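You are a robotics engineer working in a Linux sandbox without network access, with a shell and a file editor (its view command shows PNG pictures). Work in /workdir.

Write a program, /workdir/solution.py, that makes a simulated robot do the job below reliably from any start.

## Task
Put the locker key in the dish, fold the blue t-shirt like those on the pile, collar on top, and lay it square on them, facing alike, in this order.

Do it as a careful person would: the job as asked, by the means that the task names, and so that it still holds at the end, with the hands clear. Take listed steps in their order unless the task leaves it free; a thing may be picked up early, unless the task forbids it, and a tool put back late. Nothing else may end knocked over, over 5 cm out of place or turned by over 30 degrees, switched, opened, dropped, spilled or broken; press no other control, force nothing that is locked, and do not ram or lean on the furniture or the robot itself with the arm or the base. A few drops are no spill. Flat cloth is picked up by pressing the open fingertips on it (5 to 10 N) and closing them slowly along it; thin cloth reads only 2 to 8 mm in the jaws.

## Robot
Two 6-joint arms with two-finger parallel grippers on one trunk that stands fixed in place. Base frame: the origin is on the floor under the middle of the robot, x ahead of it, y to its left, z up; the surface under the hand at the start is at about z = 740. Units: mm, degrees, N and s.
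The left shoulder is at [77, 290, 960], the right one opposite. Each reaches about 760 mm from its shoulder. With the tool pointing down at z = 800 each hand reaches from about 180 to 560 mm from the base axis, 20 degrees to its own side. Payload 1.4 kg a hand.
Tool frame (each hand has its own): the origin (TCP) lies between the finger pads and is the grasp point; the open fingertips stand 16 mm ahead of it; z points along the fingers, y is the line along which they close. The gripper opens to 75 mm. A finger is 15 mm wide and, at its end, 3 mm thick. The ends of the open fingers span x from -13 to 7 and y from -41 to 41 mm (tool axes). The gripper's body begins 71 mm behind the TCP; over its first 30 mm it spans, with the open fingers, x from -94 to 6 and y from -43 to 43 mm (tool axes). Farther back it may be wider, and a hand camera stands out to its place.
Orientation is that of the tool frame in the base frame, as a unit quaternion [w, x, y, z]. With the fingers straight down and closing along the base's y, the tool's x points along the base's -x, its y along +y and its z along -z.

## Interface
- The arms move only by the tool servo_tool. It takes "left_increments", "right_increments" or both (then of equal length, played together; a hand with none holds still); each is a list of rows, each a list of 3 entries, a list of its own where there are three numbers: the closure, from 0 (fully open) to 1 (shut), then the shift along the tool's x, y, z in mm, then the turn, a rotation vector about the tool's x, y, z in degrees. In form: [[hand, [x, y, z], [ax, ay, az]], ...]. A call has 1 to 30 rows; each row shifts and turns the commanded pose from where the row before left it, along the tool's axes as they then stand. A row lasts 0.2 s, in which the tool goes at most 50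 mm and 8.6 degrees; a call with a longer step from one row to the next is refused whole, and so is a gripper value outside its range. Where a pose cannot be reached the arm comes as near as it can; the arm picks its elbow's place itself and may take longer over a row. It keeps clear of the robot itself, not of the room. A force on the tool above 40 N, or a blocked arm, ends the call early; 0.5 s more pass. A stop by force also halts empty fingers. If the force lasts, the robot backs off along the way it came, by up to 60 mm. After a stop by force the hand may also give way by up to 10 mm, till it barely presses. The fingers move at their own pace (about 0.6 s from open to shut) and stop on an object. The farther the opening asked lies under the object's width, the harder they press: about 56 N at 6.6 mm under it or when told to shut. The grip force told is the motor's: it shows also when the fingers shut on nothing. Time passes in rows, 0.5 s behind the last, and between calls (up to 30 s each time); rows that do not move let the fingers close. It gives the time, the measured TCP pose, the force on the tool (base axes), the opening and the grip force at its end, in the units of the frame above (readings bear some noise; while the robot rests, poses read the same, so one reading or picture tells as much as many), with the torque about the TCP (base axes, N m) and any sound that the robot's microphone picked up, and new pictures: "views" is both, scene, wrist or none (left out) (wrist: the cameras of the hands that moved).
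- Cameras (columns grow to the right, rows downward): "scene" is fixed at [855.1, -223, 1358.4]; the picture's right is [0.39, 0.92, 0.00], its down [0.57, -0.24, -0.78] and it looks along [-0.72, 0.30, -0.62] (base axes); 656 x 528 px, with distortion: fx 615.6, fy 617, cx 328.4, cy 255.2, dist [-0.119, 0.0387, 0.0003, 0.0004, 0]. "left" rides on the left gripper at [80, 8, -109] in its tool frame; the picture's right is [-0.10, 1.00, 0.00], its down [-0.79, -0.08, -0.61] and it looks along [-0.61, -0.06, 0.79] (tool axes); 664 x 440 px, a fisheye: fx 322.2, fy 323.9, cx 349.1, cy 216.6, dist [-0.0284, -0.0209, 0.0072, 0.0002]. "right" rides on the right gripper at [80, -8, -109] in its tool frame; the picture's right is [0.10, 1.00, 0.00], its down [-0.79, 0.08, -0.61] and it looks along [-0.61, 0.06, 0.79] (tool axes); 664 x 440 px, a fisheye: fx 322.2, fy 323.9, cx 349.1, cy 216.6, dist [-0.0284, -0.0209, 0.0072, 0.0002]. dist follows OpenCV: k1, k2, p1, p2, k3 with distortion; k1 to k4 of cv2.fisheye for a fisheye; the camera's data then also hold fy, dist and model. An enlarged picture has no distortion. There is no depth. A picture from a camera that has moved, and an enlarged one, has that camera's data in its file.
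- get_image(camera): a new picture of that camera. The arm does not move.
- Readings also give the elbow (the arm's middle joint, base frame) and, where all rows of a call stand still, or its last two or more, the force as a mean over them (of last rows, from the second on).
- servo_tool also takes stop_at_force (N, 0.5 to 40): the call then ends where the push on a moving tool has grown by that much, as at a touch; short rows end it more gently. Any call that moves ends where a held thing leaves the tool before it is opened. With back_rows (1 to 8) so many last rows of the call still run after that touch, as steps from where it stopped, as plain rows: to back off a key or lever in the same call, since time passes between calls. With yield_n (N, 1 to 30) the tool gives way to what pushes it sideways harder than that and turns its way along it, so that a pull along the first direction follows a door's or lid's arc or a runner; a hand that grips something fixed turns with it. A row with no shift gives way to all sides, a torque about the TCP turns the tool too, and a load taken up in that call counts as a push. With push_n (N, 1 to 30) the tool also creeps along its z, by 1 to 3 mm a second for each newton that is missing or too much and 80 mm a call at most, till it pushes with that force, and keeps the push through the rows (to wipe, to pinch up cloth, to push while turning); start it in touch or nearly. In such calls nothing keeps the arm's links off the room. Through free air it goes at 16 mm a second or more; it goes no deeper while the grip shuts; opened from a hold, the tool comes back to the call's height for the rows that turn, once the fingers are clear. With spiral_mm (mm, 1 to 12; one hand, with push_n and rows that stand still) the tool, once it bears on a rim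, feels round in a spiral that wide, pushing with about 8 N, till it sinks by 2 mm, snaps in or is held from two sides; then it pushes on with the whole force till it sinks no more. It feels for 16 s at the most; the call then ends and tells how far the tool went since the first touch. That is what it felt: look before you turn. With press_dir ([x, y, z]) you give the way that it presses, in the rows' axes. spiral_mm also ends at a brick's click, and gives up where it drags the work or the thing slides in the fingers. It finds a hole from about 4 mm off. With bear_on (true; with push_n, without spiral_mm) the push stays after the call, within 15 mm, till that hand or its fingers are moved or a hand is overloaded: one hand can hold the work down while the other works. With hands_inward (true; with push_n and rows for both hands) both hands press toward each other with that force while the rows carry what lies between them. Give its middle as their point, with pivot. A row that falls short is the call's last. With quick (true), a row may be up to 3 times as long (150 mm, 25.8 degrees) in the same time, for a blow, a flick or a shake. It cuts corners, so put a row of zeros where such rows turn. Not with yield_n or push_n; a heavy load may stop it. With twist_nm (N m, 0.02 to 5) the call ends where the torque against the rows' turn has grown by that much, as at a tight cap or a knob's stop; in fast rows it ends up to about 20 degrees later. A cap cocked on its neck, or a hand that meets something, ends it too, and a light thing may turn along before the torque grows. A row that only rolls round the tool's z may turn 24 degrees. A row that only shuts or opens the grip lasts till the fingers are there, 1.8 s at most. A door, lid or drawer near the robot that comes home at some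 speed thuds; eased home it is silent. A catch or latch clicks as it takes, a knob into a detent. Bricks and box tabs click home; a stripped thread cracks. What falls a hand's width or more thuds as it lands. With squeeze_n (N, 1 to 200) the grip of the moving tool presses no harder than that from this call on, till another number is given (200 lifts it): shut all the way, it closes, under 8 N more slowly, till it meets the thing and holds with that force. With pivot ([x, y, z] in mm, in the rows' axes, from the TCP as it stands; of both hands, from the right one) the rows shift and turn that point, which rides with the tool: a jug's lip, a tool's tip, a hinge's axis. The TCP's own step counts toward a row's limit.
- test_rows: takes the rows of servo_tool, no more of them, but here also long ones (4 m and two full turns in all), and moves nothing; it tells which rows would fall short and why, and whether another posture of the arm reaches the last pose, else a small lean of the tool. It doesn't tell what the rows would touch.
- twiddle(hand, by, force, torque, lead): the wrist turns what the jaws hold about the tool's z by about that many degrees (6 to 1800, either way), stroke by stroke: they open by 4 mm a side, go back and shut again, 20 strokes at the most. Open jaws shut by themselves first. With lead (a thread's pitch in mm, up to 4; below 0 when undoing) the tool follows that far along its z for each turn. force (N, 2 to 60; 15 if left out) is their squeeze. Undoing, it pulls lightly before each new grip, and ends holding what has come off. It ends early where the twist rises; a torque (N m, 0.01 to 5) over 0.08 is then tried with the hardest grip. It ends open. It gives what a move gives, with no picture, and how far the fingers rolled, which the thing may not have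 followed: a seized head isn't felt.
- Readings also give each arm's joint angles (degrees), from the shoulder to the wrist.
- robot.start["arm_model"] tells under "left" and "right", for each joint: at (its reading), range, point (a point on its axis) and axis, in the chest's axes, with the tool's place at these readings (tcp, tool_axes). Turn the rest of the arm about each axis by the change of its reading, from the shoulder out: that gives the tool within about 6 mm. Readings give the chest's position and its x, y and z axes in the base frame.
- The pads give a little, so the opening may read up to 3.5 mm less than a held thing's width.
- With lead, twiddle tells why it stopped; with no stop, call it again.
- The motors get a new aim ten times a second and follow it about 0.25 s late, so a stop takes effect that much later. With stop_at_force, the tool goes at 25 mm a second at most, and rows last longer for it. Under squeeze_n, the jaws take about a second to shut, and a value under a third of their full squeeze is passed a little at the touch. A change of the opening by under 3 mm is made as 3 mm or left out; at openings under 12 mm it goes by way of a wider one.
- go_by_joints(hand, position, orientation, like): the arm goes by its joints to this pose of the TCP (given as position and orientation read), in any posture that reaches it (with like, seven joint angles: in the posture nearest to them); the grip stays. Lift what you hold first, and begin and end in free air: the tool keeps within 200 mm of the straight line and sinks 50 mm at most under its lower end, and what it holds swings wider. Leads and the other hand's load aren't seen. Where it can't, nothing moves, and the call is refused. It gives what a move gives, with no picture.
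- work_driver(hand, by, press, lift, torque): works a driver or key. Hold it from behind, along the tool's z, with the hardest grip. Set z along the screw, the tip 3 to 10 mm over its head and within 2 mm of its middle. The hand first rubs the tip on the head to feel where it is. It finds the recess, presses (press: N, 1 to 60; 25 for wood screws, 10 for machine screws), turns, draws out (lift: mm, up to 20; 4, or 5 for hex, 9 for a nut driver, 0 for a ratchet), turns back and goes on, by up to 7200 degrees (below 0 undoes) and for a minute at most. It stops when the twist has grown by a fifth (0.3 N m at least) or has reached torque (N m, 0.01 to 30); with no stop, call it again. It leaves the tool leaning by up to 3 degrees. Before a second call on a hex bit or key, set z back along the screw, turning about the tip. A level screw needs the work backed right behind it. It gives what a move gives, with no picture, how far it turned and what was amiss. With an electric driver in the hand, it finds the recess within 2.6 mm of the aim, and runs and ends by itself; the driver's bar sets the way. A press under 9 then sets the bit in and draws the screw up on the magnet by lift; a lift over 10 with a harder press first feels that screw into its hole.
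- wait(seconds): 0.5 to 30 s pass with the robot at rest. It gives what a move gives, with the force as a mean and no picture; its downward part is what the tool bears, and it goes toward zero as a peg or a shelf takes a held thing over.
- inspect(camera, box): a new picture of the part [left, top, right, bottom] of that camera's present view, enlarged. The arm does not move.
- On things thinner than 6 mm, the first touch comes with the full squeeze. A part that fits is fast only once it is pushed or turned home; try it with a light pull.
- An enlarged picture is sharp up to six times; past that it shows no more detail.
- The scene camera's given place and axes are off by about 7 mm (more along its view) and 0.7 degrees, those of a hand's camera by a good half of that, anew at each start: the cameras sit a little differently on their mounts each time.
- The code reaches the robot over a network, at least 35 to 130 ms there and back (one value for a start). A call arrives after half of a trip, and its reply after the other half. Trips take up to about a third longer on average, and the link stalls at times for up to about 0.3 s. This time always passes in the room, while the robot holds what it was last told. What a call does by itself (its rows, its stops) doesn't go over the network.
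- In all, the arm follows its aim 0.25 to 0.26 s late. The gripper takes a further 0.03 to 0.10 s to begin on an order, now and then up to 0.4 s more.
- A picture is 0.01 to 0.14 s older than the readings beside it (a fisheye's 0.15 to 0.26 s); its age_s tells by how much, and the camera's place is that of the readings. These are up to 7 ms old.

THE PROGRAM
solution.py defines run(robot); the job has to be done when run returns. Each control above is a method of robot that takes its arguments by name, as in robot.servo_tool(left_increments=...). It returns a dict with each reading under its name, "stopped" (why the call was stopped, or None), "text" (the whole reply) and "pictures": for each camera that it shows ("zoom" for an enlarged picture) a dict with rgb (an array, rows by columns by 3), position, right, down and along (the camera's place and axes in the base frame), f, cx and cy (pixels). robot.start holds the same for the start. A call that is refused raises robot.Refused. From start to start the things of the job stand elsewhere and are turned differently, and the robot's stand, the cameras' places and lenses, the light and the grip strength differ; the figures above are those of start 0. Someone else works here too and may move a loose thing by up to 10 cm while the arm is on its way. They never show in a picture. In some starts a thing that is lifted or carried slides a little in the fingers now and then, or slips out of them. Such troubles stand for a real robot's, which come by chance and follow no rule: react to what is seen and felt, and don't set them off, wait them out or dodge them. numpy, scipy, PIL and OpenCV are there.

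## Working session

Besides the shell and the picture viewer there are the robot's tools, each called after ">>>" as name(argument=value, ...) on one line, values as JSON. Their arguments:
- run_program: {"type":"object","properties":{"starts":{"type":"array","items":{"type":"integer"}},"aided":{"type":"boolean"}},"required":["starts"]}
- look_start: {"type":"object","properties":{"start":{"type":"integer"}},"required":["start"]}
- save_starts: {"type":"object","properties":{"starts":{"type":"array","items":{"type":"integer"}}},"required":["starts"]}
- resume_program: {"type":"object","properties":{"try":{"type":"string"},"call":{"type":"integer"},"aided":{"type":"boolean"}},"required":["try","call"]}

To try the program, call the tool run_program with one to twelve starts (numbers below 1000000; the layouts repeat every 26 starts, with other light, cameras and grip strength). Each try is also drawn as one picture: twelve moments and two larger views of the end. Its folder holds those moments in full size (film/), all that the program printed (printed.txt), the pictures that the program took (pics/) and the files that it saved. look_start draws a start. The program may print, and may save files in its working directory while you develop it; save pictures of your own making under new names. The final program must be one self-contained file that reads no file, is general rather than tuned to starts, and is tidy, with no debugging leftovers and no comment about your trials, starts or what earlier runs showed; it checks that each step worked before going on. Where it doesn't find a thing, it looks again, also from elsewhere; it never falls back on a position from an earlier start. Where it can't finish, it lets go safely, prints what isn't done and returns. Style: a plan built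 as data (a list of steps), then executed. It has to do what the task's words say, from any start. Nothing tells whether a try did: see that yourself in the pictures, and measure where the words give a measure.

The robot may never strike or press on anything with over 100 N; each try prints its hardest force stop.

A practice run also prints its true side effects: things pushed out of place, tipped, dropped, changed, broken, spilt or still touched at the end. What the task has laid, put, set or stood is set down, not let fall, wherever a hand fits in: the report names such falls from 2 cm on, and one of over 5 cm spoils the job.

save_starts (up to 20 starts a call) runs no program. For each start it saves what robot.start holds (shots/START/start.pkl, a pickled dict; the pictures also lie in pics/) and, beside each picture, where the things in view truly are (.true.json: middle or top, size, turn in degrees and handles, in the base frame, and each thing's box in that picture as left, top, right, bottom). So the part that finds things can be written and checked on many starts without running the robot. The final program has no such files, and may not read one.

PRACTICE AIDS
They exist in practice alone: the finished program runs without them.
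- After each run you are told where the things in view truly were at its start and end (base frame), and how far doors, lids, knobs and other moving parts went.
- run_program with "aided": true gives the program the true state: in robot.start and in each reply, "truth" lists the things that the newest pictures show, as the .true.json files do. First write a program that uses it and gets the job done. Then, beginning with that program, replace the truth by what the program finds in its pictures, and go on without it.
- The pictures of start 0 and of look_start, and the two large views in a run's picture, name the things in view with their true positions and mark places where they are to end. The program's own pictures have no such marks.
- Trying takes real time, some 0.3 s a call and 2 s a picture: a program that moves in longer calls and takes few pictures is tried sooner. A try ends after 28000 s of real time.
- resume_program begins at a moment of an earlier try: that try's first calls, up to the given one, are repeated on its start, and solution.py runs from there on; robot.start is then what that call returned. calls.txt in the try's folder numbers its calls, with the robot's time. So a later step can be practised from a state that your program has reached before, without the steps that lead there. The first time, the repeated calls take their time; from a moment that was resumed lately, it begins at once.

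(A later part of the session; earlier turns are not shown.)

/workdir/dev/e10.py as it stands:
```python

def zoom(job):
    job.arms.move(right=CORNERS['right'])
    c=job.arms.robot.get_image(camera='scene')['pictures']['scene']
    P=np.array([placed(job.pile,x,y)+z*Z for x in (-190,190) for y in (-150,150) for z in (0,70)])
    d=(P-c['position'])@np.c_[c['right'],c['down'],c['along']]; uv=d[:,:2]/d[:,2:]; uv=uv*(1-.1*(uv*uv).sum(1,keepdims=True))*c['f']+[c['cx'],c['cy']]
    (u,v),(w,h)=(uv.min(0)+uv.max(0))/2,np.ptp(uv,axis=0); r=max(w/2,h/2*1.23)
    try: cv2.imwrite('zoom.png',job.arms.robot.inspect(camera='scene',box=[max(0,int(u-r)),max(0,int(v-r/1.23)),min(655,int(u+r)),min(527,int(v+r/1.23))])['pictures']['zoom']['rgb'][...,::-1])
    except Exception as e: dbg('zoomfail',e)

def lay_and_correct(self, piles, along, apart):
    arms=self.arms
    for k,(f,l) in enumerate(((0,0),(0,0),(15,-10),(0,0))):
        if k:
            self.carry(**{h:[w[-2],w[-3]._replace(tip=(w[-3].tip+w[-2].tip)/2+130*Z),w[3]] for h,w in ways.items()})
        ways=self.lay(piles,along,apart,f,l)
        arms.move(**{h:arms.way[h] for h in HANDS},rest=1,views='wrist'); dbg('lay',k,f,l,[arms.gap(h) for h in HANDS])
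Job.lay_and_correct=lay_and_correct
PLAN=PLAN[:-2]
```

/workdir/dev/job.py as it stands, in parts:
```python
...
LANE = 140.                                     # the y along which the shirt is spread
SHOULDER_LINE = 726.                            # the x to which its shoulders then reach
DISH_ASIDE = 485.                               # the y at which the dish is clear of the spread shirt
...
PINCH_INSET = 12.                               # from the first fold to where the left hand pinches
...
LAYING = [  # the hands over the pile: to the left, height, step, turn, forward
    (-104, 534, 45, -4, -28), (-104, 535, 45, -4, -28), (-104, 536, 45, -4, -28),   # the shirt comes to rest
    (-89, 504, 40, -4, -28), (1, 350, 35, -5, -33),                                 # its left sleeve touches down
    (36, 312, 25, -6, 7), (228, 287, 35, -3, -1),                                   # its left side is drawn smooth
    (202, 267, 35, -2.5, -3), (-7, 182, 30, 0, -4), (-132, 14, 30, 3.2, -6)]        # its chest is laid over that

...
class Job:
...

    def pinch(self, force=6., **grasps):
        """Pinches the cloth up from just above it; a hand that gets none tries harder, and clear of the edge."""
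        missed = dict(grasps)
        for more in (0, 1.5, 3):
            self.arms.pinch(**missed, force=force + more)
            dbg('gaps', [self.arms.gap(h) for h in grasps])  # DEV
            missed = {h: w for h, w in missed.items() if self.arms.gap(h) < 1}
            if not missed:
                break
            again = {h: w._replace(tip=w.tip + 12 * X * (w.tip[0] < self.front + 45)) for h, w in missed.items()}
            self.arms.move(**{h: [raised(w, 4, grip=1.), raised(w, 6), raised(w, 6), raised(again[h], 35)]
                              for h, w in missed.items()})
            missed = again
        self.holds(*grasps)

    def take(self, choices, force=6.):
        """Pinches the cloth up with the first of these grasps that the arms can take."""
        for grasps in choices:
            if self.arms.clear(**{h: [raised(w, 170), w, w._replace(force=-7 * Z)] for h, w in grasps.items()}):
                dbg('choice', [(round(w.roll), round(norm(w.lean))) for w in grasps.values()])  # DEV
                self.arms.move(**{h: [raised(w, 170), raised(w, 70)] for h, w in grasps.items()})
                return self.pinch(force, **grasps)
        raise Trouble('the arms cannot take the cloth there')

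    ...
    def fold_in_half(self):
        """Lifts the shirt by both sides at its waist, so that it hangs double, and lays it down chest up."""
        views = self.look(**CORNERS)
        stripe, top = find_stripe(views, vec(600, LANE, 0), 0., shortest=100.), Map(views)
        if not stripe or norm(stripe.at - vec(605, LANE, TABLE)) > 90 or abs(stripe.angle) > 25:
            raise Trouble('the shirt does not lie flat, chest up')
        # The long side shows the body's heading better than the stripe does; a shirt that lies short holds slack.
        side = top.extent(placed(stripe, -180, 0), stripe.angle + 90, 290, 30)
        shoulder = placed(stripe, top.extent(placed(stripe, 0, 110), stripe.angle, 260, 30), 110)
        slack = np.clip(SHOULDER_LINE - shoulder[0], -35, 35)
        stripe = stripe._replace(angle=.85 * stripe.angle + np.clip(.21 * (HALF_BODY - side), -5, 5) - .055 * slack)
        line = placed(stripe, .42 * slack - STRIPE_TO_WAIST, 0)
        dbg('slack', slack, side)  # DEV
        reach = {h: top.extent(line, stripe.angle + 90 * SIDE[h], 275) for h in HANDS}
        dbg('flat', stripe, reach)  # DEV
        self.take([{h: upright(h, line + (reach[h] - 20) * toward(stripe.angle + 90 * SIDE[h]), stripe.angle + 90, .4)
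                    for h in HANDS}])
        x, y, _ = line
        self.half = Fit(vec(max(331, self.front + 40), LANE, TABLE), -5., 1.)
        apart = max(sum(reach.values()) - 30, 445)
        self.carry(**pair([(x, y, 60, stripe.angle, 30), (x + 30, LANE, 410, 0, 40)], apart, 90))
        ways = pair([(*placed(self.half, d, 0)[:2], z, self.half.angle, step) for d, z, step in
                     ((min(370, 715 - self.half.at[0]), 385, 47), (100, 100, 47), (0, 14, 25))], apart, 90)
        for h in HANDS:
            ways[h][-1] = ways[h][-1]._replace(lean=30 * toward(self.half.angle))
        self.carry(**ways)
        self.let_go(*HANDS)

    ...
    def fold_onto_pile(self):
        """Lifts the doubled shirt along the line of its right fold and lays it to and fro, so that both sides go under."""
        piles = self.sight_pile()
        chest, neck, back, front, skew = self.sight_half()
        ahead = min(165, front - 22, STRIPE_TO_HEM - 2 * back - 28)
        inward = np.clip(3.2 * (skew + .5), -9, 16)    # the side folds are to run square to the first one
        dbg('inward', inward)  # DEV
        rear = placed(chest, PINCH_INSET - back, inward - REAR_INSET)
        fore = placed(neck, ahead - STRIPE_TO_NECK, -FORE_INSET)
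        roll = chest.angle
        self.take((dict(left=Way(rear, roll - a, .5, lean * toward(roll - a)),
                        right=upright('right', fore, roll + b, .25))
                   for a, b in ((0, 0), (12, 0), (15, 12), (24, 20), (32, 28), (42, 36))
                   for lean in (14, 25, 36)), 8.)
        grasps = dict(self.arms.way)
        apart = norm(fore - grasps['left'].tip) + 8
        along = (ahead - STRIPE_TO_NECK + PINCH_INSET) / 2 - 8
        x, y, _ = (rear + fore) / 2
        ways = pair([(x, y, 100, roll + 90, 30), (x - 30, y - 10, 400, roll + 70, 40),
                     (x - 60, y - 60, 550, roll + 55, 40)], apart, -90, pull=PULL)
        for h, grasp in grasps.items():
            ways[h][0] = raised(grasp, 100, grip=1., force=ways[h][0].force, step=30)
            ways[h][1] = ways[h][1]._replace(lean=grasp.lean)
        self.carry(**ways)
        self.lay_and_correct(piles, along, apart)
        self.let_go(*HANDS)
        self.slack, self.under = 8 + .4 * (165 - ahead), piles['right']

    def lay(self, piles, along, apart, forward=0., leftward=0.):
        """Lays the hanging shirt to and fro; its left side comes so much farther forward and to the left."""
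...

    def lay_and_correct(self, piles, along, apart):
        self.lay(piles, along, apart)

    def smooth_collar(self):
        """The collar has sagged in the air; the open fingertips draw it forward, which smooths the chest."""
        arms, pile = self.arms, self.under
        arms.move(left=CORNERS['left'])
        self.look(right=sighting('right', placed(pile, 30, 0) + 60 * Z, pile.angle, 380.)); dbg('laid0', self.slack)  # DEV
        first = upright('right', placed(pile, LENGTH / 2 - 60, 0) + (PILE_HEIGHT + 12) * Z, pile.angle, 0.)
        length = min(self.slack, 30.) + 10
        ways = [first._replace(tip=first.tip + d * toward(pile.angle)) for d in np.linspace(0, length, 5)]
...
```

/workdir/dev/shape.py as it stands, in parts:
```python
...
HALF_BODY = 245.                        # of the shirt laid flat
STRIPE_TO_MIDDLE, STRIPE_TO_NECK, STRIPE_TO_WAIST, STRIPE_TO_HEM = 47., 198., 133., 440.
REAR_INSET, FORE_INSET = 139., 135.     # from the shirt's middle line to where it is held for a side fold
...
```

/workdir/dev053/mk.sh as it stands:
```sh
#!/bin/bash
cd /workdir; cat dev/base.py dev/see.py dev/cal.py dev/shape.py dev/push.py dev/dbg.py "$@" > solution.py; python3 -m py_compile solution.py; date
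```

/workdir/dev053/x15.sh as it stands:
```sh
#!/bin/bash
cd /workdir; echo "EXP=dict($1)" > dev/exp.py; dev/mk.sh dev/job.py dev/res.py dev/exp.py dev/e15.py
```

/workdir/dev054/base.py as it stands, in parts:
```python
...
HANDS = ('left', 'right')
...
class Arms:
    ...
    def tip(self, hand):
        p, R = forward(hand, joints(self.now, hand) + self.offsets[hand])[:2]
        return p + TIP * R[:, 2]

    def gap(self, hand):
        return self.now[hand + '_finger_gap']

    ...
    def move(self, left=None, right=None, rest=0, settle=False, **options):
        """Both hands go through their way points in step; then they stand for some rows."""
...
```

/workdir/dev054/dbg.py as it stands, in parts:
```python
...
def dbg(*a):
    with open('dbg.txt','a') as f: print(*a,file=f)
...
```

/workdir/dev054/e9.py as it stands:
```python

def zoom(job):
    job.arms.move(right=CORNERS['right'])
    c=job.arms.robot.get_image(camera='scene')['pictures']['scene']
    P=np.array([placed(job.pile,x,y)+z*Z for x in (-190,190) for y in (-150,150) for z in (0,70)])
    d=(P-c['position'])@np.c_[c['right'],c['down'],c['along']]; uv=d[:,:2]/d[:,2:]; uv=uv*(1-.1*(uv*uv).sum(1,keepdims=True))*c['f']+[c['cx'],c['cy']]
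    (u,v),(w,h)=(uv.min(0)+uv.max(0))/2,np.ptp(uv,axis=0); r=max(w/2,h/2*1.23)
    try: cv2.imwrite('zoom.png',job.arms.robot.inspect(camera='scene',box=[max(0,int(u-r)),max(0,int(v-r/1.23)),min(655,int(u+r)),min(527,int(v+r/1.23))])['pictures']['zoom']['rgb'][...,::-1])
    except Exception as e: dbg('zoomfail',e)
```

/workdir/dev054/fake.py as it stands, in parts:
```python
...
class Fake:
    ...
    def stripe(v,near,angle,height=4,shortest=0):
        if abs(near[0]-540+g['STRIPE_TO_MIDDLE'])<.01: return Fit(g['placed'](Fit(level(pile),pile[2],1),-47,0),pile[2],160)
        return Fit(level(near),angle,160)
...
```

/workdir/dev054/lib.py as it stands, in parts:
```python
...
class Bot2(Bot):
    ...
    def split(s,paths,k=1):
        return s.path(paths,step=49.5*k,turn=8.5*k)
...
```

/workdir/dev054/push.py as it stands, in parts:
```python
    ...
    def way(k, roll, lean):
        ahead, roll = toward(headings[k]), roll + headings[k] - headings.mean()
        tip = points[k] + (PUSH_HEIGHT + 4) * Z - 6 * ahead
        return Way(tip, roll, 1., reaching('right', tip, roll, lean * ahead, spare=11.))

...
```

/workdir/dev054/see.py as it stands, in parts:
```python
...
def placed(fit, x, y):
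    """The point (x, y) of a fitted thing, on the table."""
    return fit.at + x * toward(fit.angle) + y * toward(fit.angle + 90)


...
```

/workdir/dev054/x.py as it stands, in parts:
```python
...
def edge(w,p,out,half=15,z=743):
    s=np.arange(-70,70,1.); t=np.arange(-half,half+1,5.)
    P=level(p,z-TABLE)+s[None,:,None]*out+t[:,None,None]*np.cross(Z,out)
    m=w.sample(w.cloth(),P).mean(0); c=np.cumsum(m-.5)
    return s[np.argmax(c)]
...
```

```bash
cd /workdir && python3 - <<'E'
s=open('dev/job.py').read()
s=s.replace("""SHOULDER_LINE = 726.                            # the x to which its shoulders then reach""",
"""STRIPE_LINE, SHOULDER_LINE = 604., 726.         # the x at which its stripe and its shoulders then lie""")
s=s.replace("""        line = placed(stripe, .42 * slack - STRIPE_TO_WAIST, 0)""",
"""        line = placed(stripe, np.clip((STRIPE_LINE - stripe.at[0] + side - HALF_BODY) / 2, -18, 18) - STRIPE_TO_WAIST, 0)""")
s=s.replace("""    def pinch(self, force=6., **grasps):
        \"\"\"Pinches the cloth up from just above it; a hand that gets none tries harder, and clear of the edge.\"\"\"
        missed = dict(grasps)
        for more in (0, 1.5, 3):
            self.arms.pinch(**missed, force=force + more)
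            dbg('gaps', [self.arms.gap(h) for h in grasps])  # DEV
            missed = {h: w for h, w in missed.items() if self.arms.gap(h) < 1}
            if not missed:
                break
            again = {h: w._replace(tip=w.tip + 12 * X * (w.tip[0] < self.front + 45)) for h, w in missed.items()}
""","""    def pinch(self, force=6., thick=1., **grasps):
        \"\"\"Pinches the cloth up from just above it; a hand that gets too little tries harder, and clear of the edge.\"\"\"
        missed = dict(grasps)
        for press, least in zip(np.linspace(force, 10, 3), (thick, thick, 0)):
            self.arms.pinch(**missed, force=press)
            dbg('gaps', [self.arms.gap(h) for h in grasps])  # DEV
            missed = {h: w for h, w in missed.items() if self.arms.gap(h) < least}
            if not missed:
                break
            again = {h: w._replace(tip=w.tip + 10 * X * (w.tip[0] < self.front + 45), grip=w.grip - .08)
                     for h, w in missed.items()}
""")
s=s.replace("def take(self, choices, force=6.):","def take(self, choices, **how):").replace("return self.pinch(force, **grasps)","return self.pinch(**how, **grasps)")
s=s.replace("for lean in (14, 25, 36)), 8.)","for lean in (14, 25, 36)), force=8., thick=2.9)")
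s=s.replace("""    (-104, 534, 45, -4, -28), (-104, 535, 45, -4, -28), (-104, 536, 45, -4, -28),   # the shirt comes to rest
    (-89, 504, 40, -4, -28), (1, 350, 35, -5, -33),                                 # its left sleeve touches down
    (36, 312, 25, -6, 7), (228, 287, 35, -3, -1),                                   # its left side is drawn smooth
    (202, 267, 35, -2.5, -3), (-7, 182, 30, 0, -4), (-132, 14, 30, 3.2, -6)]        # its chest is laid over that""",
"""    (-108, 534, 45, -4, -16), (-108, 535, 45, -4, -16), (-108, 536, 45, -4, -16),   # the shirt comes to rest
    (-93, 504, 40, -4, -16), (-3, 350, 35, -5, -21),                                # its left sleeve touches down
    (32, 312, 25, -6, 19), (224, 287, 35, -3, 11),                                  # its left side is drawn smooth
    (199, 267, 35, -2.5, 7), (-8, 182, 30, 0, 3), (-132, 14, 30, 3.2, -1)]          # its chest is laid over that""")
open('dev/job.py','w').write(s)
t=open('dev/shape.py').read().replace("47., 198., 133., 440.","47., 198., 139., 440.")
open('dev/shape.py','w').write(t)
open('dev/e10.py','w').write(open('dev/e9.py').read()+'''
def lay_and_correct(self, piles, along, apart):
    arms=self.arms
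    ways=self.lay(piles,along,apart)
    arms.move(**{h:arms.way[h] for h in HANDS},rest=1,views='wrist'); dbg('lay',0,[arms.gap(h) for h in HANDS])
Job.lay_and_correct=lay_and_correct
PLAN=PLAN[:-2]
try: PINCH_INSET=(20.,30.)[int(os.getcwd().split('start')[-1].split('_')[0])%2]
except Exception: pass
''')
E
grep -n "def fold_onto_pile" -A32 dev/job.py; bash dev/mk.sh dev/job.py dev/e10.py; python3 dev/fake.py none "0,290,(560,-440,5)" 2>&1 | tail -5
```

```text
442:    def fold_onto_pile(self):
443-        """Lifts the doubled shirt along the line of its right fold and lays it to and fro, so that both sides go under."""
444-        piles = self.sight_pile()
445-        chest, neck, back, front, skew = self.sight_half()
446-        ahead = min(165, front - 22, STRIPE_TO_HEM - 2 * back - 28)
447-        inward = np.clip(3.2 * (skew + .5), -9, 16)    # the side folds are to run square to the first one
448-        dbg('inward', inward)  # DEV
449-        rear = placed(chest, PINCH_INSET - back, inward - REAR_INSET)
450-        fore = placed(neck, ahead - STRIPE_TO_NECK, -FORE_INSET)
451-        roll = chest.angle
452-        self.take((dict(left=Way(rear, roll - a, .5, lean * toward(roll - a)),
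453-                        right=upright('right', fore, roll + b, .25))
454-                   for a, b in ((0, 0), (12, 0), (15, 12), (24, 20), (32, 28), (42, 36))
455-                   for lean in (14, 25, 36)), force=8., thick=2.9)
456-        grasps = dict(self.arms.way)
457-        apart = norm(fore - grasps['left'].tip) + 8
458-        along = (ahead - STRIPE_TO_NECK + PINCH_INSET) / 2 - 8
459-        x, y, _ = (rear + fore) / 2
460-        ways = pair([(x, y, 100, roll + 90, 30), (x - 30, y - 10, 400, roll + 70, 40),
461-                     (x - 60, y - 60, 550, roll + 55, 40)], apart, -90, pull=PULL)
462-        for h, grasp in grasps.items():
463-            ways[h][0] = raised(grasp, 100, grip=1., force=ways[h][0].force, step=30)
464-            ways[h][1] = ways[h][1]._replace(lean=grasp.lean)
465-        self.carry(**ways)
466-        self.lay_and_correct(piles, along, apart)
467-        self.let_go(*HANDS)
468-        self.slack, self.under = 8 + .4 * (165 - ahead), piles['right']
469-
470-    def lay(self, piles, along, apart, forward=0., leftward=0.):
471-        """Lays the hanging shirt to and fro; its left side comes so much farther forward and to the left."""
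472-        ways = {h: pair([(*placed(pile, along + shift + share * forward, across + 2 * share * leftward)[:2],
473-                          z + PILE_HEIGHT, pile.angle + 90 + turn, step)
474-                         for (across, z, step, turn, shift), share in zip(LAYING, [1] * 7 + [.8, .4, 0])],
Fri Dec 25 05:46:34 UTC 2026
Done.
== 0 290 (560, -440, 5) 266.6 87
== fetch_pile drag [-126.   90.  119.]
== fetch_pile drag [111. -90. 119.]
== fetch_pile drag [-126.  150.   86.]
```

```bash
cd /workdir; wc -l dev/*.py solution.py; cat dev/mk.sh; cat dev/job.py
```

```text
    39 dev/ba.py
    41 dev/ba2.py
   346 dev/base.py
    16 dev/bo.py
    27 dev/c.py
    32 dev/c2.py
    61 dev/c3.py
     8 dev/c4.py
    63 dev/cal.py
    43 dev/chain.py
    21 dev/dbg.py
     9 dev/e1.py
    18 dev/e10.py
    26 dev/e11.py
    11 dev/e12.py
    37 dev/e13.py
    51 dev/e14.py
    53 dev/e15.py
    41 dev/e16.py
    16 dev/e17.py
    24 dev/e2.py
    15 dev/e3.py
    21 dev/e4.py
    24 dev/e5.py
    30 dev/e6.py
    28 dev/e7.py
    26 dev/e8.py
     9 dev/e9.py
     8 dev/en.py
     1 dev/exp.py
    49 dev/fake.py
   557 dev/job.py
   291 dev/job_019.py
   323 dev/job_021.py
   264 dev/job_strip.py
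    29 dev/kin.py
    11 dev/lag.py
    20 dev/lean.py
   186 dev/lib.py
    20 dev/m.py
     9 dev/mk.py
    25 dev/mkres.py
    22 dev/mkres2.py
    17 dev/mont.py
    25 dev/mos.py
    44 dev/o.py
    28 dev/ortho0.py
    18 dev/p.py
    29 dev/p2.py
    11 dev/pe.py
     9 dev/ph.py
    19 dev/pl.py
    18 dev/ps.py
    14 dev/pu.py
   107 dev/push.py
    55 dev/push_019.py
    92 dev/push_021.py
    38 dev/pv.py
    16 dev/q.py
     2 dev/res.py
    27 dev/rg.py
    27 dev/rg2.py
    36 dev/rg3.py
     8 dev/s.py
    29 dev/search.py
   163 dev/see.py
    12 dev/sh.py
    80 dev/shape.py
    18 dev/show.py
    20 dev/sk.py
    10 dev/sn.py
    27 dev/st.py
     6 dev/sz.py
    17 dev/t.py
    17 dev/t2.py
     8 dev/t3.py
    10 dev/t4.py
    12 dev/t5.py
    15 dev/t6.py
    31 dev/tr.py
    14 dev/u.py
    30 dev/v.py
    16 dev/vis.py
     7 dev/vis2.py
    38 dev/x.py
    10 dev/zz.py
  1355 solution.py
  5536 total
#!/bin/bash
cd /workdir; cat dev/base.py dev/see.py dev/cal.py dev/shape.py dev/push.py dev/dbg.py "$@" > solution.py; python3 -m py_compile solution.py; date


# ---------------------------------------------------------------- the job
def outlook(tip, roll, lean):
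    return Way(vec(*tip), roll, 0., vec(*lean, 0))


CORNERS = dict(left=outlook((308, 429, 1244), -55, (53, 1)), right=outlook((308, -429, 1244), 55, (53, -1)))
OVER_RIGHT = dict(left=outlook((230, 140, 1120), -3, (12, -25)), right=outlook((345, -221, 1319), -88, (61, -4)))
OVER_LEFT = dict(left=outlook((345, 221, 1319), 88, (61, 4)), right=outlook((230, -140, 1120), 3, (12, 25)))
LANE = 140.                                     # the y along which the shirt is spread
STRIPE_LINE, SHOULDER_LINE = 604., 726.         # the x at which its stripe and its shoulders then lie
DISH_ASIDE = 485.                               # the y at which the dish is clear of the spread shirt
PILE_NEAR = Fit(vec(502, -350, TABLE), -62., 1.)    # where both hands reach over the pile
PILE_HEIGHT, SHIRT_HEIGHT = 39., 30.
PINCH_INSET = 12.                               # from the first fold to where the left hand pinches
PULL = 4.5                                      # with which the hands draw apart, so that the shirt hangs smooth
LAYING = [  # the hands over the pile: to the left, height, step, turn, forward
    (-108, 534, 45, -4, -16), (-108, 535, 45, -4, -16), (-108, 536, 45, -4, -16),   # the shirt comes to rest
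    (-93, 504, 40, -4, -16), (-3, 350, 35, -5, -21),                                # its left sleeve touches down
    (32, 312, 25, -6, 19), (224, 287, 35, -3, 11),                                  # its left side is drawn smooth
    (199, 267, 35, -2.5, 7), (-8, 182, 30, 0, 3), (-132, 14, 30, 3.2, -1)]          # its chest is laid over that


def pair(stations, apart, roll=0., right_roll=0., pull=0.):
    """Way points for both hands at the ends of a level line: (x, y, height, turn, step) of its middle."""
    ways = {h: [] for h in HANDS}
    for x, y, z, turn, step in stations:
        for h in HANDS:
            tip = vec(x, y, TABLE + 5 + z) + SIDE[h] * apart / 2 * toward(turn + 90)
            ahead, wanted = bearing(h, tip), roll + turn + right_roll * (h == 'right')
            ways[h].append(Way(tip, np.clip(wanted, ahead - 108, ahead + 108),
                               force=SIDE[h] * pull * toward(turn + 90), step=step))
    return ways


class Job:
    def __init__(self, robot):
        self.arms = Arms(robot)
        self.front = self.seen = self.knob = self.dish = self.dish_home = self.pile = self.pile_home = None
        self.label = Fit(STRIPE_TO_MIDDLE * X, 0., 1.)      # the pile as seen from the stripe on its top
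        self.laid = False

    # ------------------------------------------------------------ shared moves
    def look(self, **ways):
        self.arms.move(**ways, rest=2, settle=True, views='wrist')
        self.seen = [View(self.arms.now, h, self.arms.offsets[h]) for h in ways]
        self.arms.resync()
        return self.seen

    def look_round(self):
        return [view for poses in (OVER_LEFT, OVER_RIGHT, CORNERS) for view in self.look(**poses)]

    def holds(self, *hands):
        for h in hands:
            if not .3 < self.arms.gap(h) < 25:
                raise Trouble('the %s hand has no cloth' % h)

    def carry(self, **ways):
        self.arms.move(**ways, jolts=2)
        self.holds(*ways)

    def let_go(self, *hands):
        """Opens a little; the fingers then swing upright as they rise, so that no fold stays hung on them."""
        ways = {}
        for h in hands:
            w = self.arms.way[h]._replace(grip=.65)
            across = toward(w.roll + 90)
            swung = w._replace(lean=w.lean - 1.4 * (w.lean @ across) * across, grip=.55)
            ways[h] = [raised(w, 1.5), w, raised(w, 1.5), raised(w, 22, step=12), raised(swung, 40),
                       raised(swung, 50, roll=w.roll + 14), raised(swung, 60, roll=w.roll - 14),
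                       Way(w.tip + 130 * Z, w.roll)]
        self.arms.move(**ways)

    def pinch(self, force=6., thick=1., **grasps):
        """Pinches the cloth up from just above it; a hand that gets too little tries harder, and clear of the edge."""
        missed = dict(grasps)
        for press, least in zip(np.linspace(force, 10, 3), (thick, thick, 0)):
            self.arms.pinch(**missed, force=press)
            dbg('gaps', [self.arms.gap(h) for h in grasps])  # DEV
            missed = {h: w for h, w in missed.items() if self.arms.gap(h) < least}
            if not missed:
                break
            again = {h: w._replace(tip=w.tip + 10 * X * (w.tip[0] < self.front + 45), grip=w.grip - .08)
                     for h, w in missed.items()}
            self.arms.move(**{h: [raised(w, 4, grip=1.), raised(w, 6), raised(w, 6), raised(again[h], 35)]
                              for h, w in missed.items()})
            missed = again
        self.holds(*grasps)

    def take(self, choices, **how):
        """Pinches the cloth up with the first of these grasps that the arms can take."""
        for grasps in choices:
            if self.arms.clear(**{h: [raised(w, 170), w, w._replace(force=-7 * Z)] for h, w in grasps.items()}):
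                dbg('choice', [(round(w.roll), round(norm(w.lean))) for w in grasps.values()])  # DEV
                self.arms.move(**{h: [raised(w, 170), raised(w, 70)] for h, w in grasps.items()})
                return self.pinch(**how, **grasps)
        raise Trouble('the arms cannot take the cloth there')

    def stand_clear(self):
        """Sets down what the hands hold and takes them out of the way."""
        arms = self.arms
        busy = [h for h in HANDS if arms.way[h].grip > .9 and arms.gap(h) > .3]
        lowered = {}
        for h in busy:
            w = arms.way[h]
            spot = vec(max(w.tip[0], self.front + 40), w.tip[1], 0)
            height = min(w.tip[2] - TABLE, 20 if arms.gap(h) > 25 else 60)
            lowered[h] = [Way(level(spot, w.tip[2] - TABLE)), Way(level(spot, height), step=30)]
        if busy:
            arms.move(**lowered)
            self.let_go(*busy)
        low = {h: raised(w, 130, step=30) for h, w in arms.way.items() if w.tip[2] < TABLE + 130}
        if low:
            arms.move(**low)
        for h in sorted(HANDS, key=lambda h: -SIDE[h] * arms.way[h].tip[1]):
            arms.move(**{h: CORNERS[h]})

    def survey(self):
        views = [View(self.arms.now, h) for h in HANDS if h in self.arms.now.get('pictures', ())] + self.look_round()
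        self.arms.offsets = calibrate(views)
        self.front = table_edge(views[-6:])
        dbg('survey', self.front, self.arms.offsets)  # DEV

    # ------------------------------------------------------------ the key and the dish
    def see_dish(self, near):
        """The dish from close by, and that picture; where it is gone, it is sought from afar."""
        grip = float(self.arms.way['left'].grip > .9)
        for _ in range(3):
            view, = self.look(left=upright('left', level(near, 140), 0., grip))
            dish = Map([view], View.dark, 23.).fit(DISH, near, 130, span(0, 45, 3))
            dbg('dish', near, dish)  # DEV
            if dish.score > .45 and norm(dish.at - level(near)) < 50:
                return dish, view
            near = dish.at if dish.score > .45 else find_dish(self.look(left=CORNERS['left']._replace(grip=grip))).at
        raise Trouble('the dish is not in sight')

    def pick_key(self, hand, knob):
        """Lifts the key by its knob; tells how its blade stands to the hand."""
        arms, roll = self.arms, bearing(hand, knob)
        for _ in range(3):
            view, = self.look(**{hand: raised(upright(hand, knob, roll, 0.), 75)})
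            seen = knob_pixel(view)
            if seen is None:
                raise Trouble('the key is not under the hand')
            was, knob = knob, view.ground(seen, knob[2] + 2)[0] - 2 * Z
            if norm(knob - was) < 25:
                break
        blade = blade_heading(view, knob)
        dbg('key', knob, blade)  # DEV
        off = wrap(blade - roll, 180)
        roll += off - np.clip(off, -40, 40)
        grasp = upright(hand, knob + (hand == 'right') * 3 * Z - 2 * Z, roll, .2)
        arms.move(**{hand: [raised(grasp, 50), raised(grasp, 12, step=20)]})
        arms.creep(hand, grasp)
        arms.squeeze(hand, 1.)
        if not 26 < arms.gap(hand) < 38:
            arms.squeeze(hand, .2)
            raise Trouble('the key is not in the fingers')
        arms.move(**{hand: raised(grasp, 75, grip=1.)})
        return blade - roll

    def set_key(self, hand, goal, blade):
        """Sets the key down with its middle at the goal."""
        arms, roll = self.arms, bearing(hand, goal)
        down = upright(hand, goal + 10 * Z - 12 * toward(roll + blade), roll, 1.)
        arms.move(**{hand: [raised(down, 75), raised(down, 12, step=20)]})
        if arms.gap(hand) < 15:
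            raise Trouble('the key has left the fingers')
        arms.creep(hand, down)
        arms.squeeze(hand, .38)
        arms.move(**{hand: [raised(down, 50, grip=.38, step=25), raised(down, 160, grip=.38)]})

    def key_into_dish(self):
        views = self.look(**CORNERS)
        dish, knob = find_dish(views), find_key(views)
        if knob is None:
            knob = find_key(self.look_round())
        if knob is None:
            raise Trouble('the key is not in sight')
        ahead = bearing('left', knob)
        if not can_reach('left', knob, ahead, 28 * toward(ahead)):
            spot = free_spot(views, self.front)
            self.set_key('right', spot, self.pick_key('right', knob))
            seen = find_key(self.look(right=CORNERS['right']))
            knob = level(spot, 12) if seen is None else seen
        if norm(level(knob) - dish.at) > 40:
            blade = self.pick_key('left', knob)
            self.arms.move(left=upright('left', level(dish.at, 95), 0., 1.))
            dish, _ = self.see_dish(dish.at)
            self.set_key('left', level(dish.at, 4), blade)
        self.dish = self.dish_with_key(dish.at)

    def dish_with_key(self, near):
        dish, view = self.see_dish(near)
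        self.knob = find_key([view])
        if self.knob is None or abs((self.knob - dish.at) @ rot(Z, dish.angle))[:2].max() > 42:
            raise Trouble('the key is not in the dish')
        return dish

    def slide_dish(self, goal, near_enough):
        """Draws the dish along by its rim, away from the key's knob, until it is seen at the goal."""
        arms, radii = self.arms, itertools.cycle((52, 64, 40))
        radius = next(radii)
        for _ in range(6):
            dish = self.dish
            if norm(dish.at - goal) < near_enough:
                return
            roll = wrap(dish.angle, 90)
            side = toward(roll + 90) * (-1 if (self.knob - dish.at) @ toward(roll + 90) > 11 else 1)
            rim = upright('left', level(dish.at, 10) + radius * side, roll, .42)
            end = upright('left', rim.tip + goal - dish.at + 6 * unit(goal - dish.at), roll, 1.)
            arms.move(left=[raised(rim, 60), rim._replace(step=20)], rest=1)
            dbg('rim', arms.tip('left') - rim.tip)  # DEV
            if arms.tip('left')[2] < rim.tip[2] + 12:
                arms.squeeze('left', 1.)
            if 1 < arms.gap('left') < 15:
                arms.move(left=end._replace(step=30), rest=1)
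            else:
                radius = next(radii)
            arms.squeeze('left', .65)
            arms.move(left=raised(arms.way['left'], 50, step=25))
            self.dish = self.dish_with_key(arms.way['left'].tip - 52 * side)
        if norm(self.dish.at - goal) > 2 * near_enough:
            raise Trouble('the dish does not come where it should')

    def dish_aside(self):
        if self.dish_home is None:
            self.dish_home = self.dish.at
        self.slide_dish(level((self.dish.at[0], max(self.dish.at[1], DISH_ASIDE))), 20)
        self.arms.move(left=CORNERS['left'])

    def dish_back(self):
        if self.dish_home is not None:
            self.dish = self.dish_with_key(self.dish.at)
            self.slide_dish(self.dish_home, 16)
            self.arms.move(left=CORNERS['left'])

    # ------------------------------------------------------------ the pile
    def see_stripe(self, near):
        """The stripe on top of a pile that stands about there."""
        pose, height = OVER_RIGHT['right'], PILE_HEIGHT + SHIRT_HEIGHT * self.laid
        best = Fit(placed(near, -STRIPE_TO_MIDDLE, 0), near.angle, 0.)
        for y in (np.clip(near.at[1] + 270, -221, -90), None, -300, -60):
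            way = pose._replace(tip=vec(pose.tip[0], y, pose.tip[2])) if y else \
                sighting('right', best.at + height * Z, bearing('right', best.at), 400.)
            stripe = find_stripe(self.look(right=way), best.at, best.angle, height, 60.)
            dbg('pile', near[:2], stripe)  # DEV
            if stripe and stripe.score > best.score:
                best = stripe
            if best.score > 140 or (y is None and best.score > 115):
                break
        if best.score < 100:
            raise Trouble('the pile is not in sight')
        return best

    def see_pile(self, near):
        stripe = self.see_stripe(near)
        self.pile = Fit(placed(stripe, *self.label.at[:2]), stripe.angle + self.label.angle, 1.)
< truncated lines 351-391 >
...slide_pile(self, goal, leftmost, tolerance):
        """Slides the pile, a push at a time, until it is seen at the goal within so many mm and degrees."""
        in_vain = []

        def off(pile, other):
            return max(norm(pile.at - other.at) / tolerance[0], abs(pile.angle - other.angle) / tolerance[1])
        for count in range(10):
            if off(self.pile, goal) < 1 + .08 * count:
                return
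            was = self.pile
            pushes = next_pushes(was, goal, min(self.front + 90, goal.at[0]), leftmost, not self.laid, in_vain)
            if not pushes:
                break
            if not self.laid: dbg('drag', np.round([pushes[0].point.real, np.degrees(np.angle(pushes[0].way)), pushes[0].amount]))  # DEV
            push, expected = self.push_pile(pushes) if self.laid else self.drag_pile(pushes[0])
            self.see_pile(expected)
            dbg('at', self.pile[:2], goal[:2])  # DEV
            if off(self.pile, was) < .25 * off(expected, was):
                in_vain.append(push)
        if off(self.pile, goal) > 2.2:
            raise Trouble('the pile does not come where it should')

    def fetch_pile(self):
        self.see_pile(self.pile or Fit(vec(540, -480, TABLE), 0., 1.))
        self.pile_home = self.pile_home or self.pile
        self.slide_pile(PILE_NEAR, -120, (18, 6))

    def pile_back(self):
        if self.pile_home:
            self.see_pile(self.pile)
            self.slide_pile(self.pile_home._replace(at=placed(self.pile_home, 0, 3)), 0, (15, 10))
            self.arms.move(right=CORNERS['right'])

    # ------------------------------------------------------------ the shirt
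    def find_corner(self, outline, near, radius, angle, looks):
        """A corner of the hem, from the first of these looks that shows it well."""
        fits = []
        for poses in looks:
            fits.append(Map(self.look(**poses)).fit(outline, near, radius, span(angle, 21, 3)))
            dbg('corner', fits[-1])  # DEV
            if fits[-1].score > .7:
                break
        best = max(fits, key=lambda fit: fit.score)
        if best.score < .52:
            raise Trouble('a corner of the hem is not in sight')
        return best

    def take_hem(self):
        """The right hand takes the near corner of the hem."""
        arms, along_edge = self.arms, outlook((max(self.front + 85, 260), -100, 1100), 40, (11, 26))
        corner = self.find_corner(NEAR_HEM_CORNER, vec(self.front + 50, 230, 0), 150, -87,
                                  [dict(right=along_edge), dict(right=OVER_LEFT['right']), dict(left=CORNERS['left'])])
        arms.move(right=Way(vec(max(self.front + 90, 330), -50, 950), 45, .4))
        self.take(dict(right=upright('right', placed(corner, 20, inset), bearing('right', corner.at) + turn, .4))
                  for inset, turn in ((26, -23), (30, -3), (34, 12), (48, 0), (62, 0), (80, 0)))

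    def spread(self):
        """Draws the hem out until the left hand can take its other corner, lifts the shirt and lays it flat."""
        arms, near = self.arms, self.arms.way['right']
        end = level((max(near.tip[0], 285), near.tip[1] - 376), 60)
        self.carry(right=[raised(near, 40), Way(end + vec(-10, 170, 0), near.roll), Way(end, 90)])
        expected = level(end) + 445 * toward(69)
        corner = self.find_corner(FAR_HEM_CORNER, expected, 90, -35, [dict(left=way) for way in (
            CORNERS['left'], sighting('left', expected, -20, 400.), OVER_LEFT['left'])])
        far = upright('left', placed(corner, 22, -22), corner.angle, .4)
        arms.move(left=raised(far, 70))
        self.pinch(left=far)
        for path in ([(430, 250, 47), (330, 560, 47), (330, 705, 40), (330, 706, 40)],
                     [(560, 690, 47), (620, 650, 47), (665, 595, 45), (680, 560, 40), (270, 200, 35), (268, 25, 35)]):
            self.carry(**pair([(x, LANE, z, 0, step) for x, z, step in path], 460, 0, 120))
        self.let_go(*HANDS)

    def fold_in_half(self):
        """Lifts the shirt by both sides at its waist, so that it hangs double, and lays it down chest up."""
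        views = self.look(**CORNERS)
        stripe, top = find_stripe(views, vec(600, LANE, 0), 0., shortest=100.), Map(views)
        if not stripe or norm(stripe.at - vec(605, LANE, TABLE)) > 90 or abs(stripe.angle) > 25:
            raise Trouble('the shirt does not lie flat, chest up')
        # The long side shows the body's heading better than the stripe does; a shirt that lies short holds slack.
        side = top.extent(placed(stripe, -180, 0), stripe.angle + 90, 290, 30)
        shoulder = placed(stripe, top.extent(placed(stripe, 0, 110), stripe.angle, 260, 30), 110)
        slack = np.clip(SHOULDER_LINE - shoulder[0], -35, 35)
        stripe = stripe._replace(angle=.85 * stripe.angle + np.clip(.21 * (HALF_BODY - side), -5, 5) - .055 * slack)
        line = placed(stripe, np.clip((STRIPE_LINE - stripe.at[0] + side - HALF_BODY) / 2, -18, 18) - STRIPE_TO_WAIST, 0)
        dbg('slack', slack, side)  # DEV
        reach = {h: top.extent(line, stripe.angle + 90 * SIDE[h], 275) for h in HANDS}
        dbg('flat', stripe, reach)  # DEV
        self.take([{h: upright(h, line + (reach[h] - 20) * toward(stripe.angle + 90 * SIDE[h]), stripe.angle + 90, .4)
                    for h in HANDS}])
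        x, y, _ = line
        self.half = Fit(vec(max(331, self.front + 40), LANE, TABLE), -5., 1.)
        apart = max(sum(reach.values()) - 30, 445)
        self.carry(**pair([(x, y, 60, stripe.angle, 30), (x + 30, LANE, 410, 0, 40)], apart, 90))
        ways = pair([(*placed(self.half, d, 0)[:2], z, self.half.angle, step) for d, z, step in
                     ((min(370, 715 - self.half.at[0]), 385, 47), (100, 100, 47), (0, 14, 25))], apart, 90)
        for h in HANDS:
            ways[h][-1] = ways[h][-1]._replace(lean=30 * toward(self.half.angle))
        self.carry(**ways)
        self.let_go(*HANDS)

    def sight_pile(self):
        """The pile as each hand sees it from near where it will lay the shirt."""
        self.see_pile(self.pile)
        pile = self.pile
        stripe, seen = placed(pile, -STRIPE_TO_MIDDLE, 0), {}
        dbg('mark', Fit(stripe, pile.angle, 1))  # DEV
        for h in ('right', 'left'):
            views = self.look(**{h: sighting(h, placed(pile, -STRIPE_TO_MIDDLE, -40) + PILE_HEIGHT * Z, pile.angle, 300.)})
            seen[h] = find_stripe(views, stripe, pile.angle, PILE_HEIGHT) or pile._replace(at=stripe)
            dbg('sight', seen[h])  # DEV
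            if h == 'right':
                self.arms.move(right=CORNERS['right'])
        angle = np.mean([pile.angle] + [s.angle for s in seen.values()])
        return {h: Fit(s.at + STRIPE_TO_MIDDLE * toward(angle), angle, 1.) for h, s in seen.items()}

    def sight_half(self):
        """The doubled shirt: its stripe as the left hand sees it, its neck as the right does, and how far it reaches."""
        far = self.look(**CORNERS)
        stripe = find_stripe(far, placed(self.half, 125, 0), self.half.angle, 8.)
        if not stripe:
            raise Trouble('the shirt does not lie doubled, chest up')
        crease = Map(far, height=6.).fit([(0, 160), (0, -160)], placed(stripe, -125, 0), 40, span(self.half.angle, 12, 1))
        axis = Fit(stripe.at, (stripe.angle + crease.angle) / 2, 1.)
        back = Map(far, height=6.).extent(placed(axis, 0, -REAR_INSET), axis.angle + 180, 180)
        dbg('half', stripe, crease.angle, crease.score, back)  # DEV
        if crease.score < .5 or not 90 < back < 175:
            raise Trouble('the shirt does not lie doubled')
        left, right = self.look(left=sighting('left', placed(axis, -62, 10), axis.angle, 370.),
                                right=sighting('right', placed(axis, 175, -90), axis.angle))
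        chest = find_stripe([left], axis.at, axis.angle, 8.) or axis
        shoulders = Map([right], height=5.)
        neck = shoulders.fit(NECKLINE, placed(axis, STRIPE_TO_NECK, 0), 44, span(axis.angle, 14, 2), 6)
        dbg('close', chest, neck)  # DEV
        if neck.score < .55:
            neck = axis._replace(at=placed(axis, STRIPE_TO_NECK, 0))
        angle = (axis.angle + 2 * heading(neck.at - chest.at)) / 3
        chest, neck = chest._replace(angle=angle), neck._replace(angle=angle)
        back = (back + Map([left], height=8.).extent(placed(chest, 0, -REAR_INSET), angle + 180, 180)) / 2
        front = STRIPE_TO_NECK - 70 + shoulders.extent(placed(neck, -70, -FORE_INSET), angle, 100)
        dbg('reach', back, front, angle)  # DEV
        return chest, neck, back, front, heading(neck.at - chest.at) - crease.angle

    def fold_onto_pile(self):
        """Lifts the doubled shirt along the line of its right fold and lays it to and fro, so that both sides go under."""
        piles = self.sight_pile()
        chest, neck, back, front, skew = self.sight_half()
        ahead = min(165, front - 22, STRIPE_TO_HEM - 2 * back - 28)
        inward = np.clip(3.2 * (skew + .5), -9, 16)    # the side folds are to run square to the first one
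        dbg('inward', inward)  # DEV
        rear = placed(chest, PINCH_INSET - back, inward - REAR_INSET)
        fore = placed(neck, ahead - STRIPE_TO_NECK, -FORE_INSET)
        roll = chest.angle
        self.take((dict(left=Way(rear, roll - a, .5, lean * toward(roll - a)),
                        right=upright('right', fore, roll + b, .25))
                   for a, b in ((0, 0), (12, 0), (15, 12), (24, 20), (32, 28), (42, 36))
                   for lean in (14, 25, 36)), force=8., thick=2.9)
        grasps = dict(self.arms.way)
        apart = norm(fore - grasps['left'].tip) + 8
        along = (ahead - STRIPE_TO_NECK + PINCH_INSET) / 2 - 8
        x, y, _ = (rear + fore) / 2
        ways = pair([(x, y, 100, roll + 90, 30), (x - 30, y - 10, 400, roll + 70, 40),
                     (x - 60, y - 60, 550, roll + 55, 40)], apart, -90, pull=PULL)
        for h, grasp in grasps.items():
            ways[h][0] = raised(grasp, 100, grip=1., force=ways[h][0].force, step=30)
            ways[h][1] = ways[h][1]._replace(lean=grasp.lean)
        self.carry(**ways)
        self.lay_and_correct(piles, along, apart)
        self.let_go(*HANDS)
        self.slack, self.under = 8 + .4 * (165 - ahead), piles['right']

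    def lay(self, piles, along, apart, forward=0., leftward=0.):
        """Lays the hanging shirt to and fro; its left side comes so much farther forward and to the left."""
        ways = {h: pair([(*placed(pile, along + shift + share * forward, across + 2 * share * leftward)[:2],
                          z + PILE_HEIGHT, pile.angle + 90 + turn, step)
                         for (across, z, step, turn, shift), share in zip(LAYING, [1] * 7 + [.8, .4, 0])],
                        apart, -90, pull=PULL)[h] for h, pile in piles.items()}
        for h, pile in piles.items():
            ways[h][-2] = ways[h][-2]._replace(force=.6 * ways[h][-2].force)
            ways[h][-1] = ways[h][-1]._replace(force=0 * Z, lean=30 * toward(pile.angle + 90))
        self.carry(**{h: w[:3] for h, w in ways.items()})
        self.laid = True
        self.carry(**{h: w[3:] for h, w in ways.items()})
        return ways

    def lay_and_correct(self, piles, along, apart):
        self.lay(piles, along, apart)

    def smooth_collar(self):
        """The collar has sagged in the air; the open fingertips draw it forward, which smooths the chest."""
        arms, pile = self.arms, self.under
        arms.move(left=CORNERS['left'])
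        self.look(right=sighting('right', placed(pile, 30, 0) + 60 * Z, pile.angle, 380.)); dbg('laid0', self.slack)  # DEV
        first = upright('right', placed(pile, LENGTH / 2 - 60, 0) + (PILE_HEIGHT + 12) * Z, pile.angle, 0.)
        length = min(self.slack, 30.) + 10
        ways = [first._replace(tip=first.tip + d * toward(pile.angle)) for d in np.linspace(0, length, 5)]
        press, pull = -4 * Z, 2 * toward(pile.angle)
        arms.move(right=[raised(first, 80), raised(first, 28, step=20)])
        arms.shove('right', [raised(first, k) for k in (18, 9, 0, 0, 0)] + ways + ways[-1:] * 4,
                   [k * press for k in (0, 0, 0, .5, 1)] + [press + pull] * 7 + [press / 2, 0 * Z])
        dbg('drawn', (arms.tip('right') - first.tip) @ rot(Z, pile.angle), length)  # DEV
        arms.move(right=[raised(ways[-1], 25, step=12), raised(ways[-1], 110)])

    def check_pile(self):
        """Looks whether the shirt lies square on the pile, and notes where its stripe is on it."""
        stripe = self.see_stripe(self.pile)
        beyond = borders(self.seen, self.pile, PILE_HEIGHT) - vec(LENGTH, WIDTH, LENGTH, WIDTH) / 2
        dbg('laid', beyond)  # DEV
        label = Fit((self.pile.at - stripe.at) @ rot(Z, stripe.angle), self.pile.angle - stripe.angle, 1.)
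        dbg('label', label)  # DEV
        if norm(label.at - STRIPE_TO_MIDDLE * X) > 45 or abs(label.angle) > 14:
            raise Trouble('the shirt does not lie square on the pile')
        self.label = label
        if beyond.max() > 50:
            raise Trouble('a part of the shirt sticks out')


Step = namedtuple('Step', 'name act tries tidies', defaults=(False,))
PLAN = [
    Step('look over the table', Job.survey, 2),
    Step('put the key in the dish', Job.key_into_dish, 4),
    Step('make room by moving the dish aside', Job.dish_aside, 2),
    Step('take the shirt by its hem', Job.take_hem, 3),
    Step('spread the shirt', Job.spread, 1),
    Step('bring the pile within reach of both hands', Job.fetch_pile, 2),
    Step('fold the shirt in half', Job.fold_in_half, 2),
    Step('fold its sides under and lay it on the pile', Job.fold_onto_pile, 2),
    Step('smooth its collar', Job.smooth_collar, 1),
    Step('make sure that it lies square', Job.check_pile, 2),
    Step('put the pile back', Job.pile_back, 2, tidies=True),
    Step('put the dish back', Job.dish_back, 2, tidies=True),
]


def attempt(job, step):
    """Whether the step came out right in one of its tries; after each failure the hands let go and stand clear."""
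    for _ in range(step.tries):
        try:
            dbg('==', step.act.__name__)  # DEV
            step.act(job)
            return True
        except (Trouble, job.arms.robot.Refused) as trouble:
            print('Could not %s: %s.' % (step.name, trouble))
            dbg('TROUBLE', trouble)  # DEV
        for _ in range(2):
            with contextlib.suppress(Trouble, job.arms.robot.Refused):
                job.stand_clear()
                break
    return False


def run(robot):
    job, undone = Job(robot), []
    for step in PLAN:
        if (undone and not step.tidies) or not attempt(job, step):
            undone.append(step.name)
        save(job.arms)  # DEV
    with contextlib.suppress(Exception): job.look(**CORNERS); job.see_pile(job.pile); dbg('end'); zoom(job); save(job.arms)  # DEV
    print('Not done: %s.' % '; '.join(undone) if undone else 'Done.')
```

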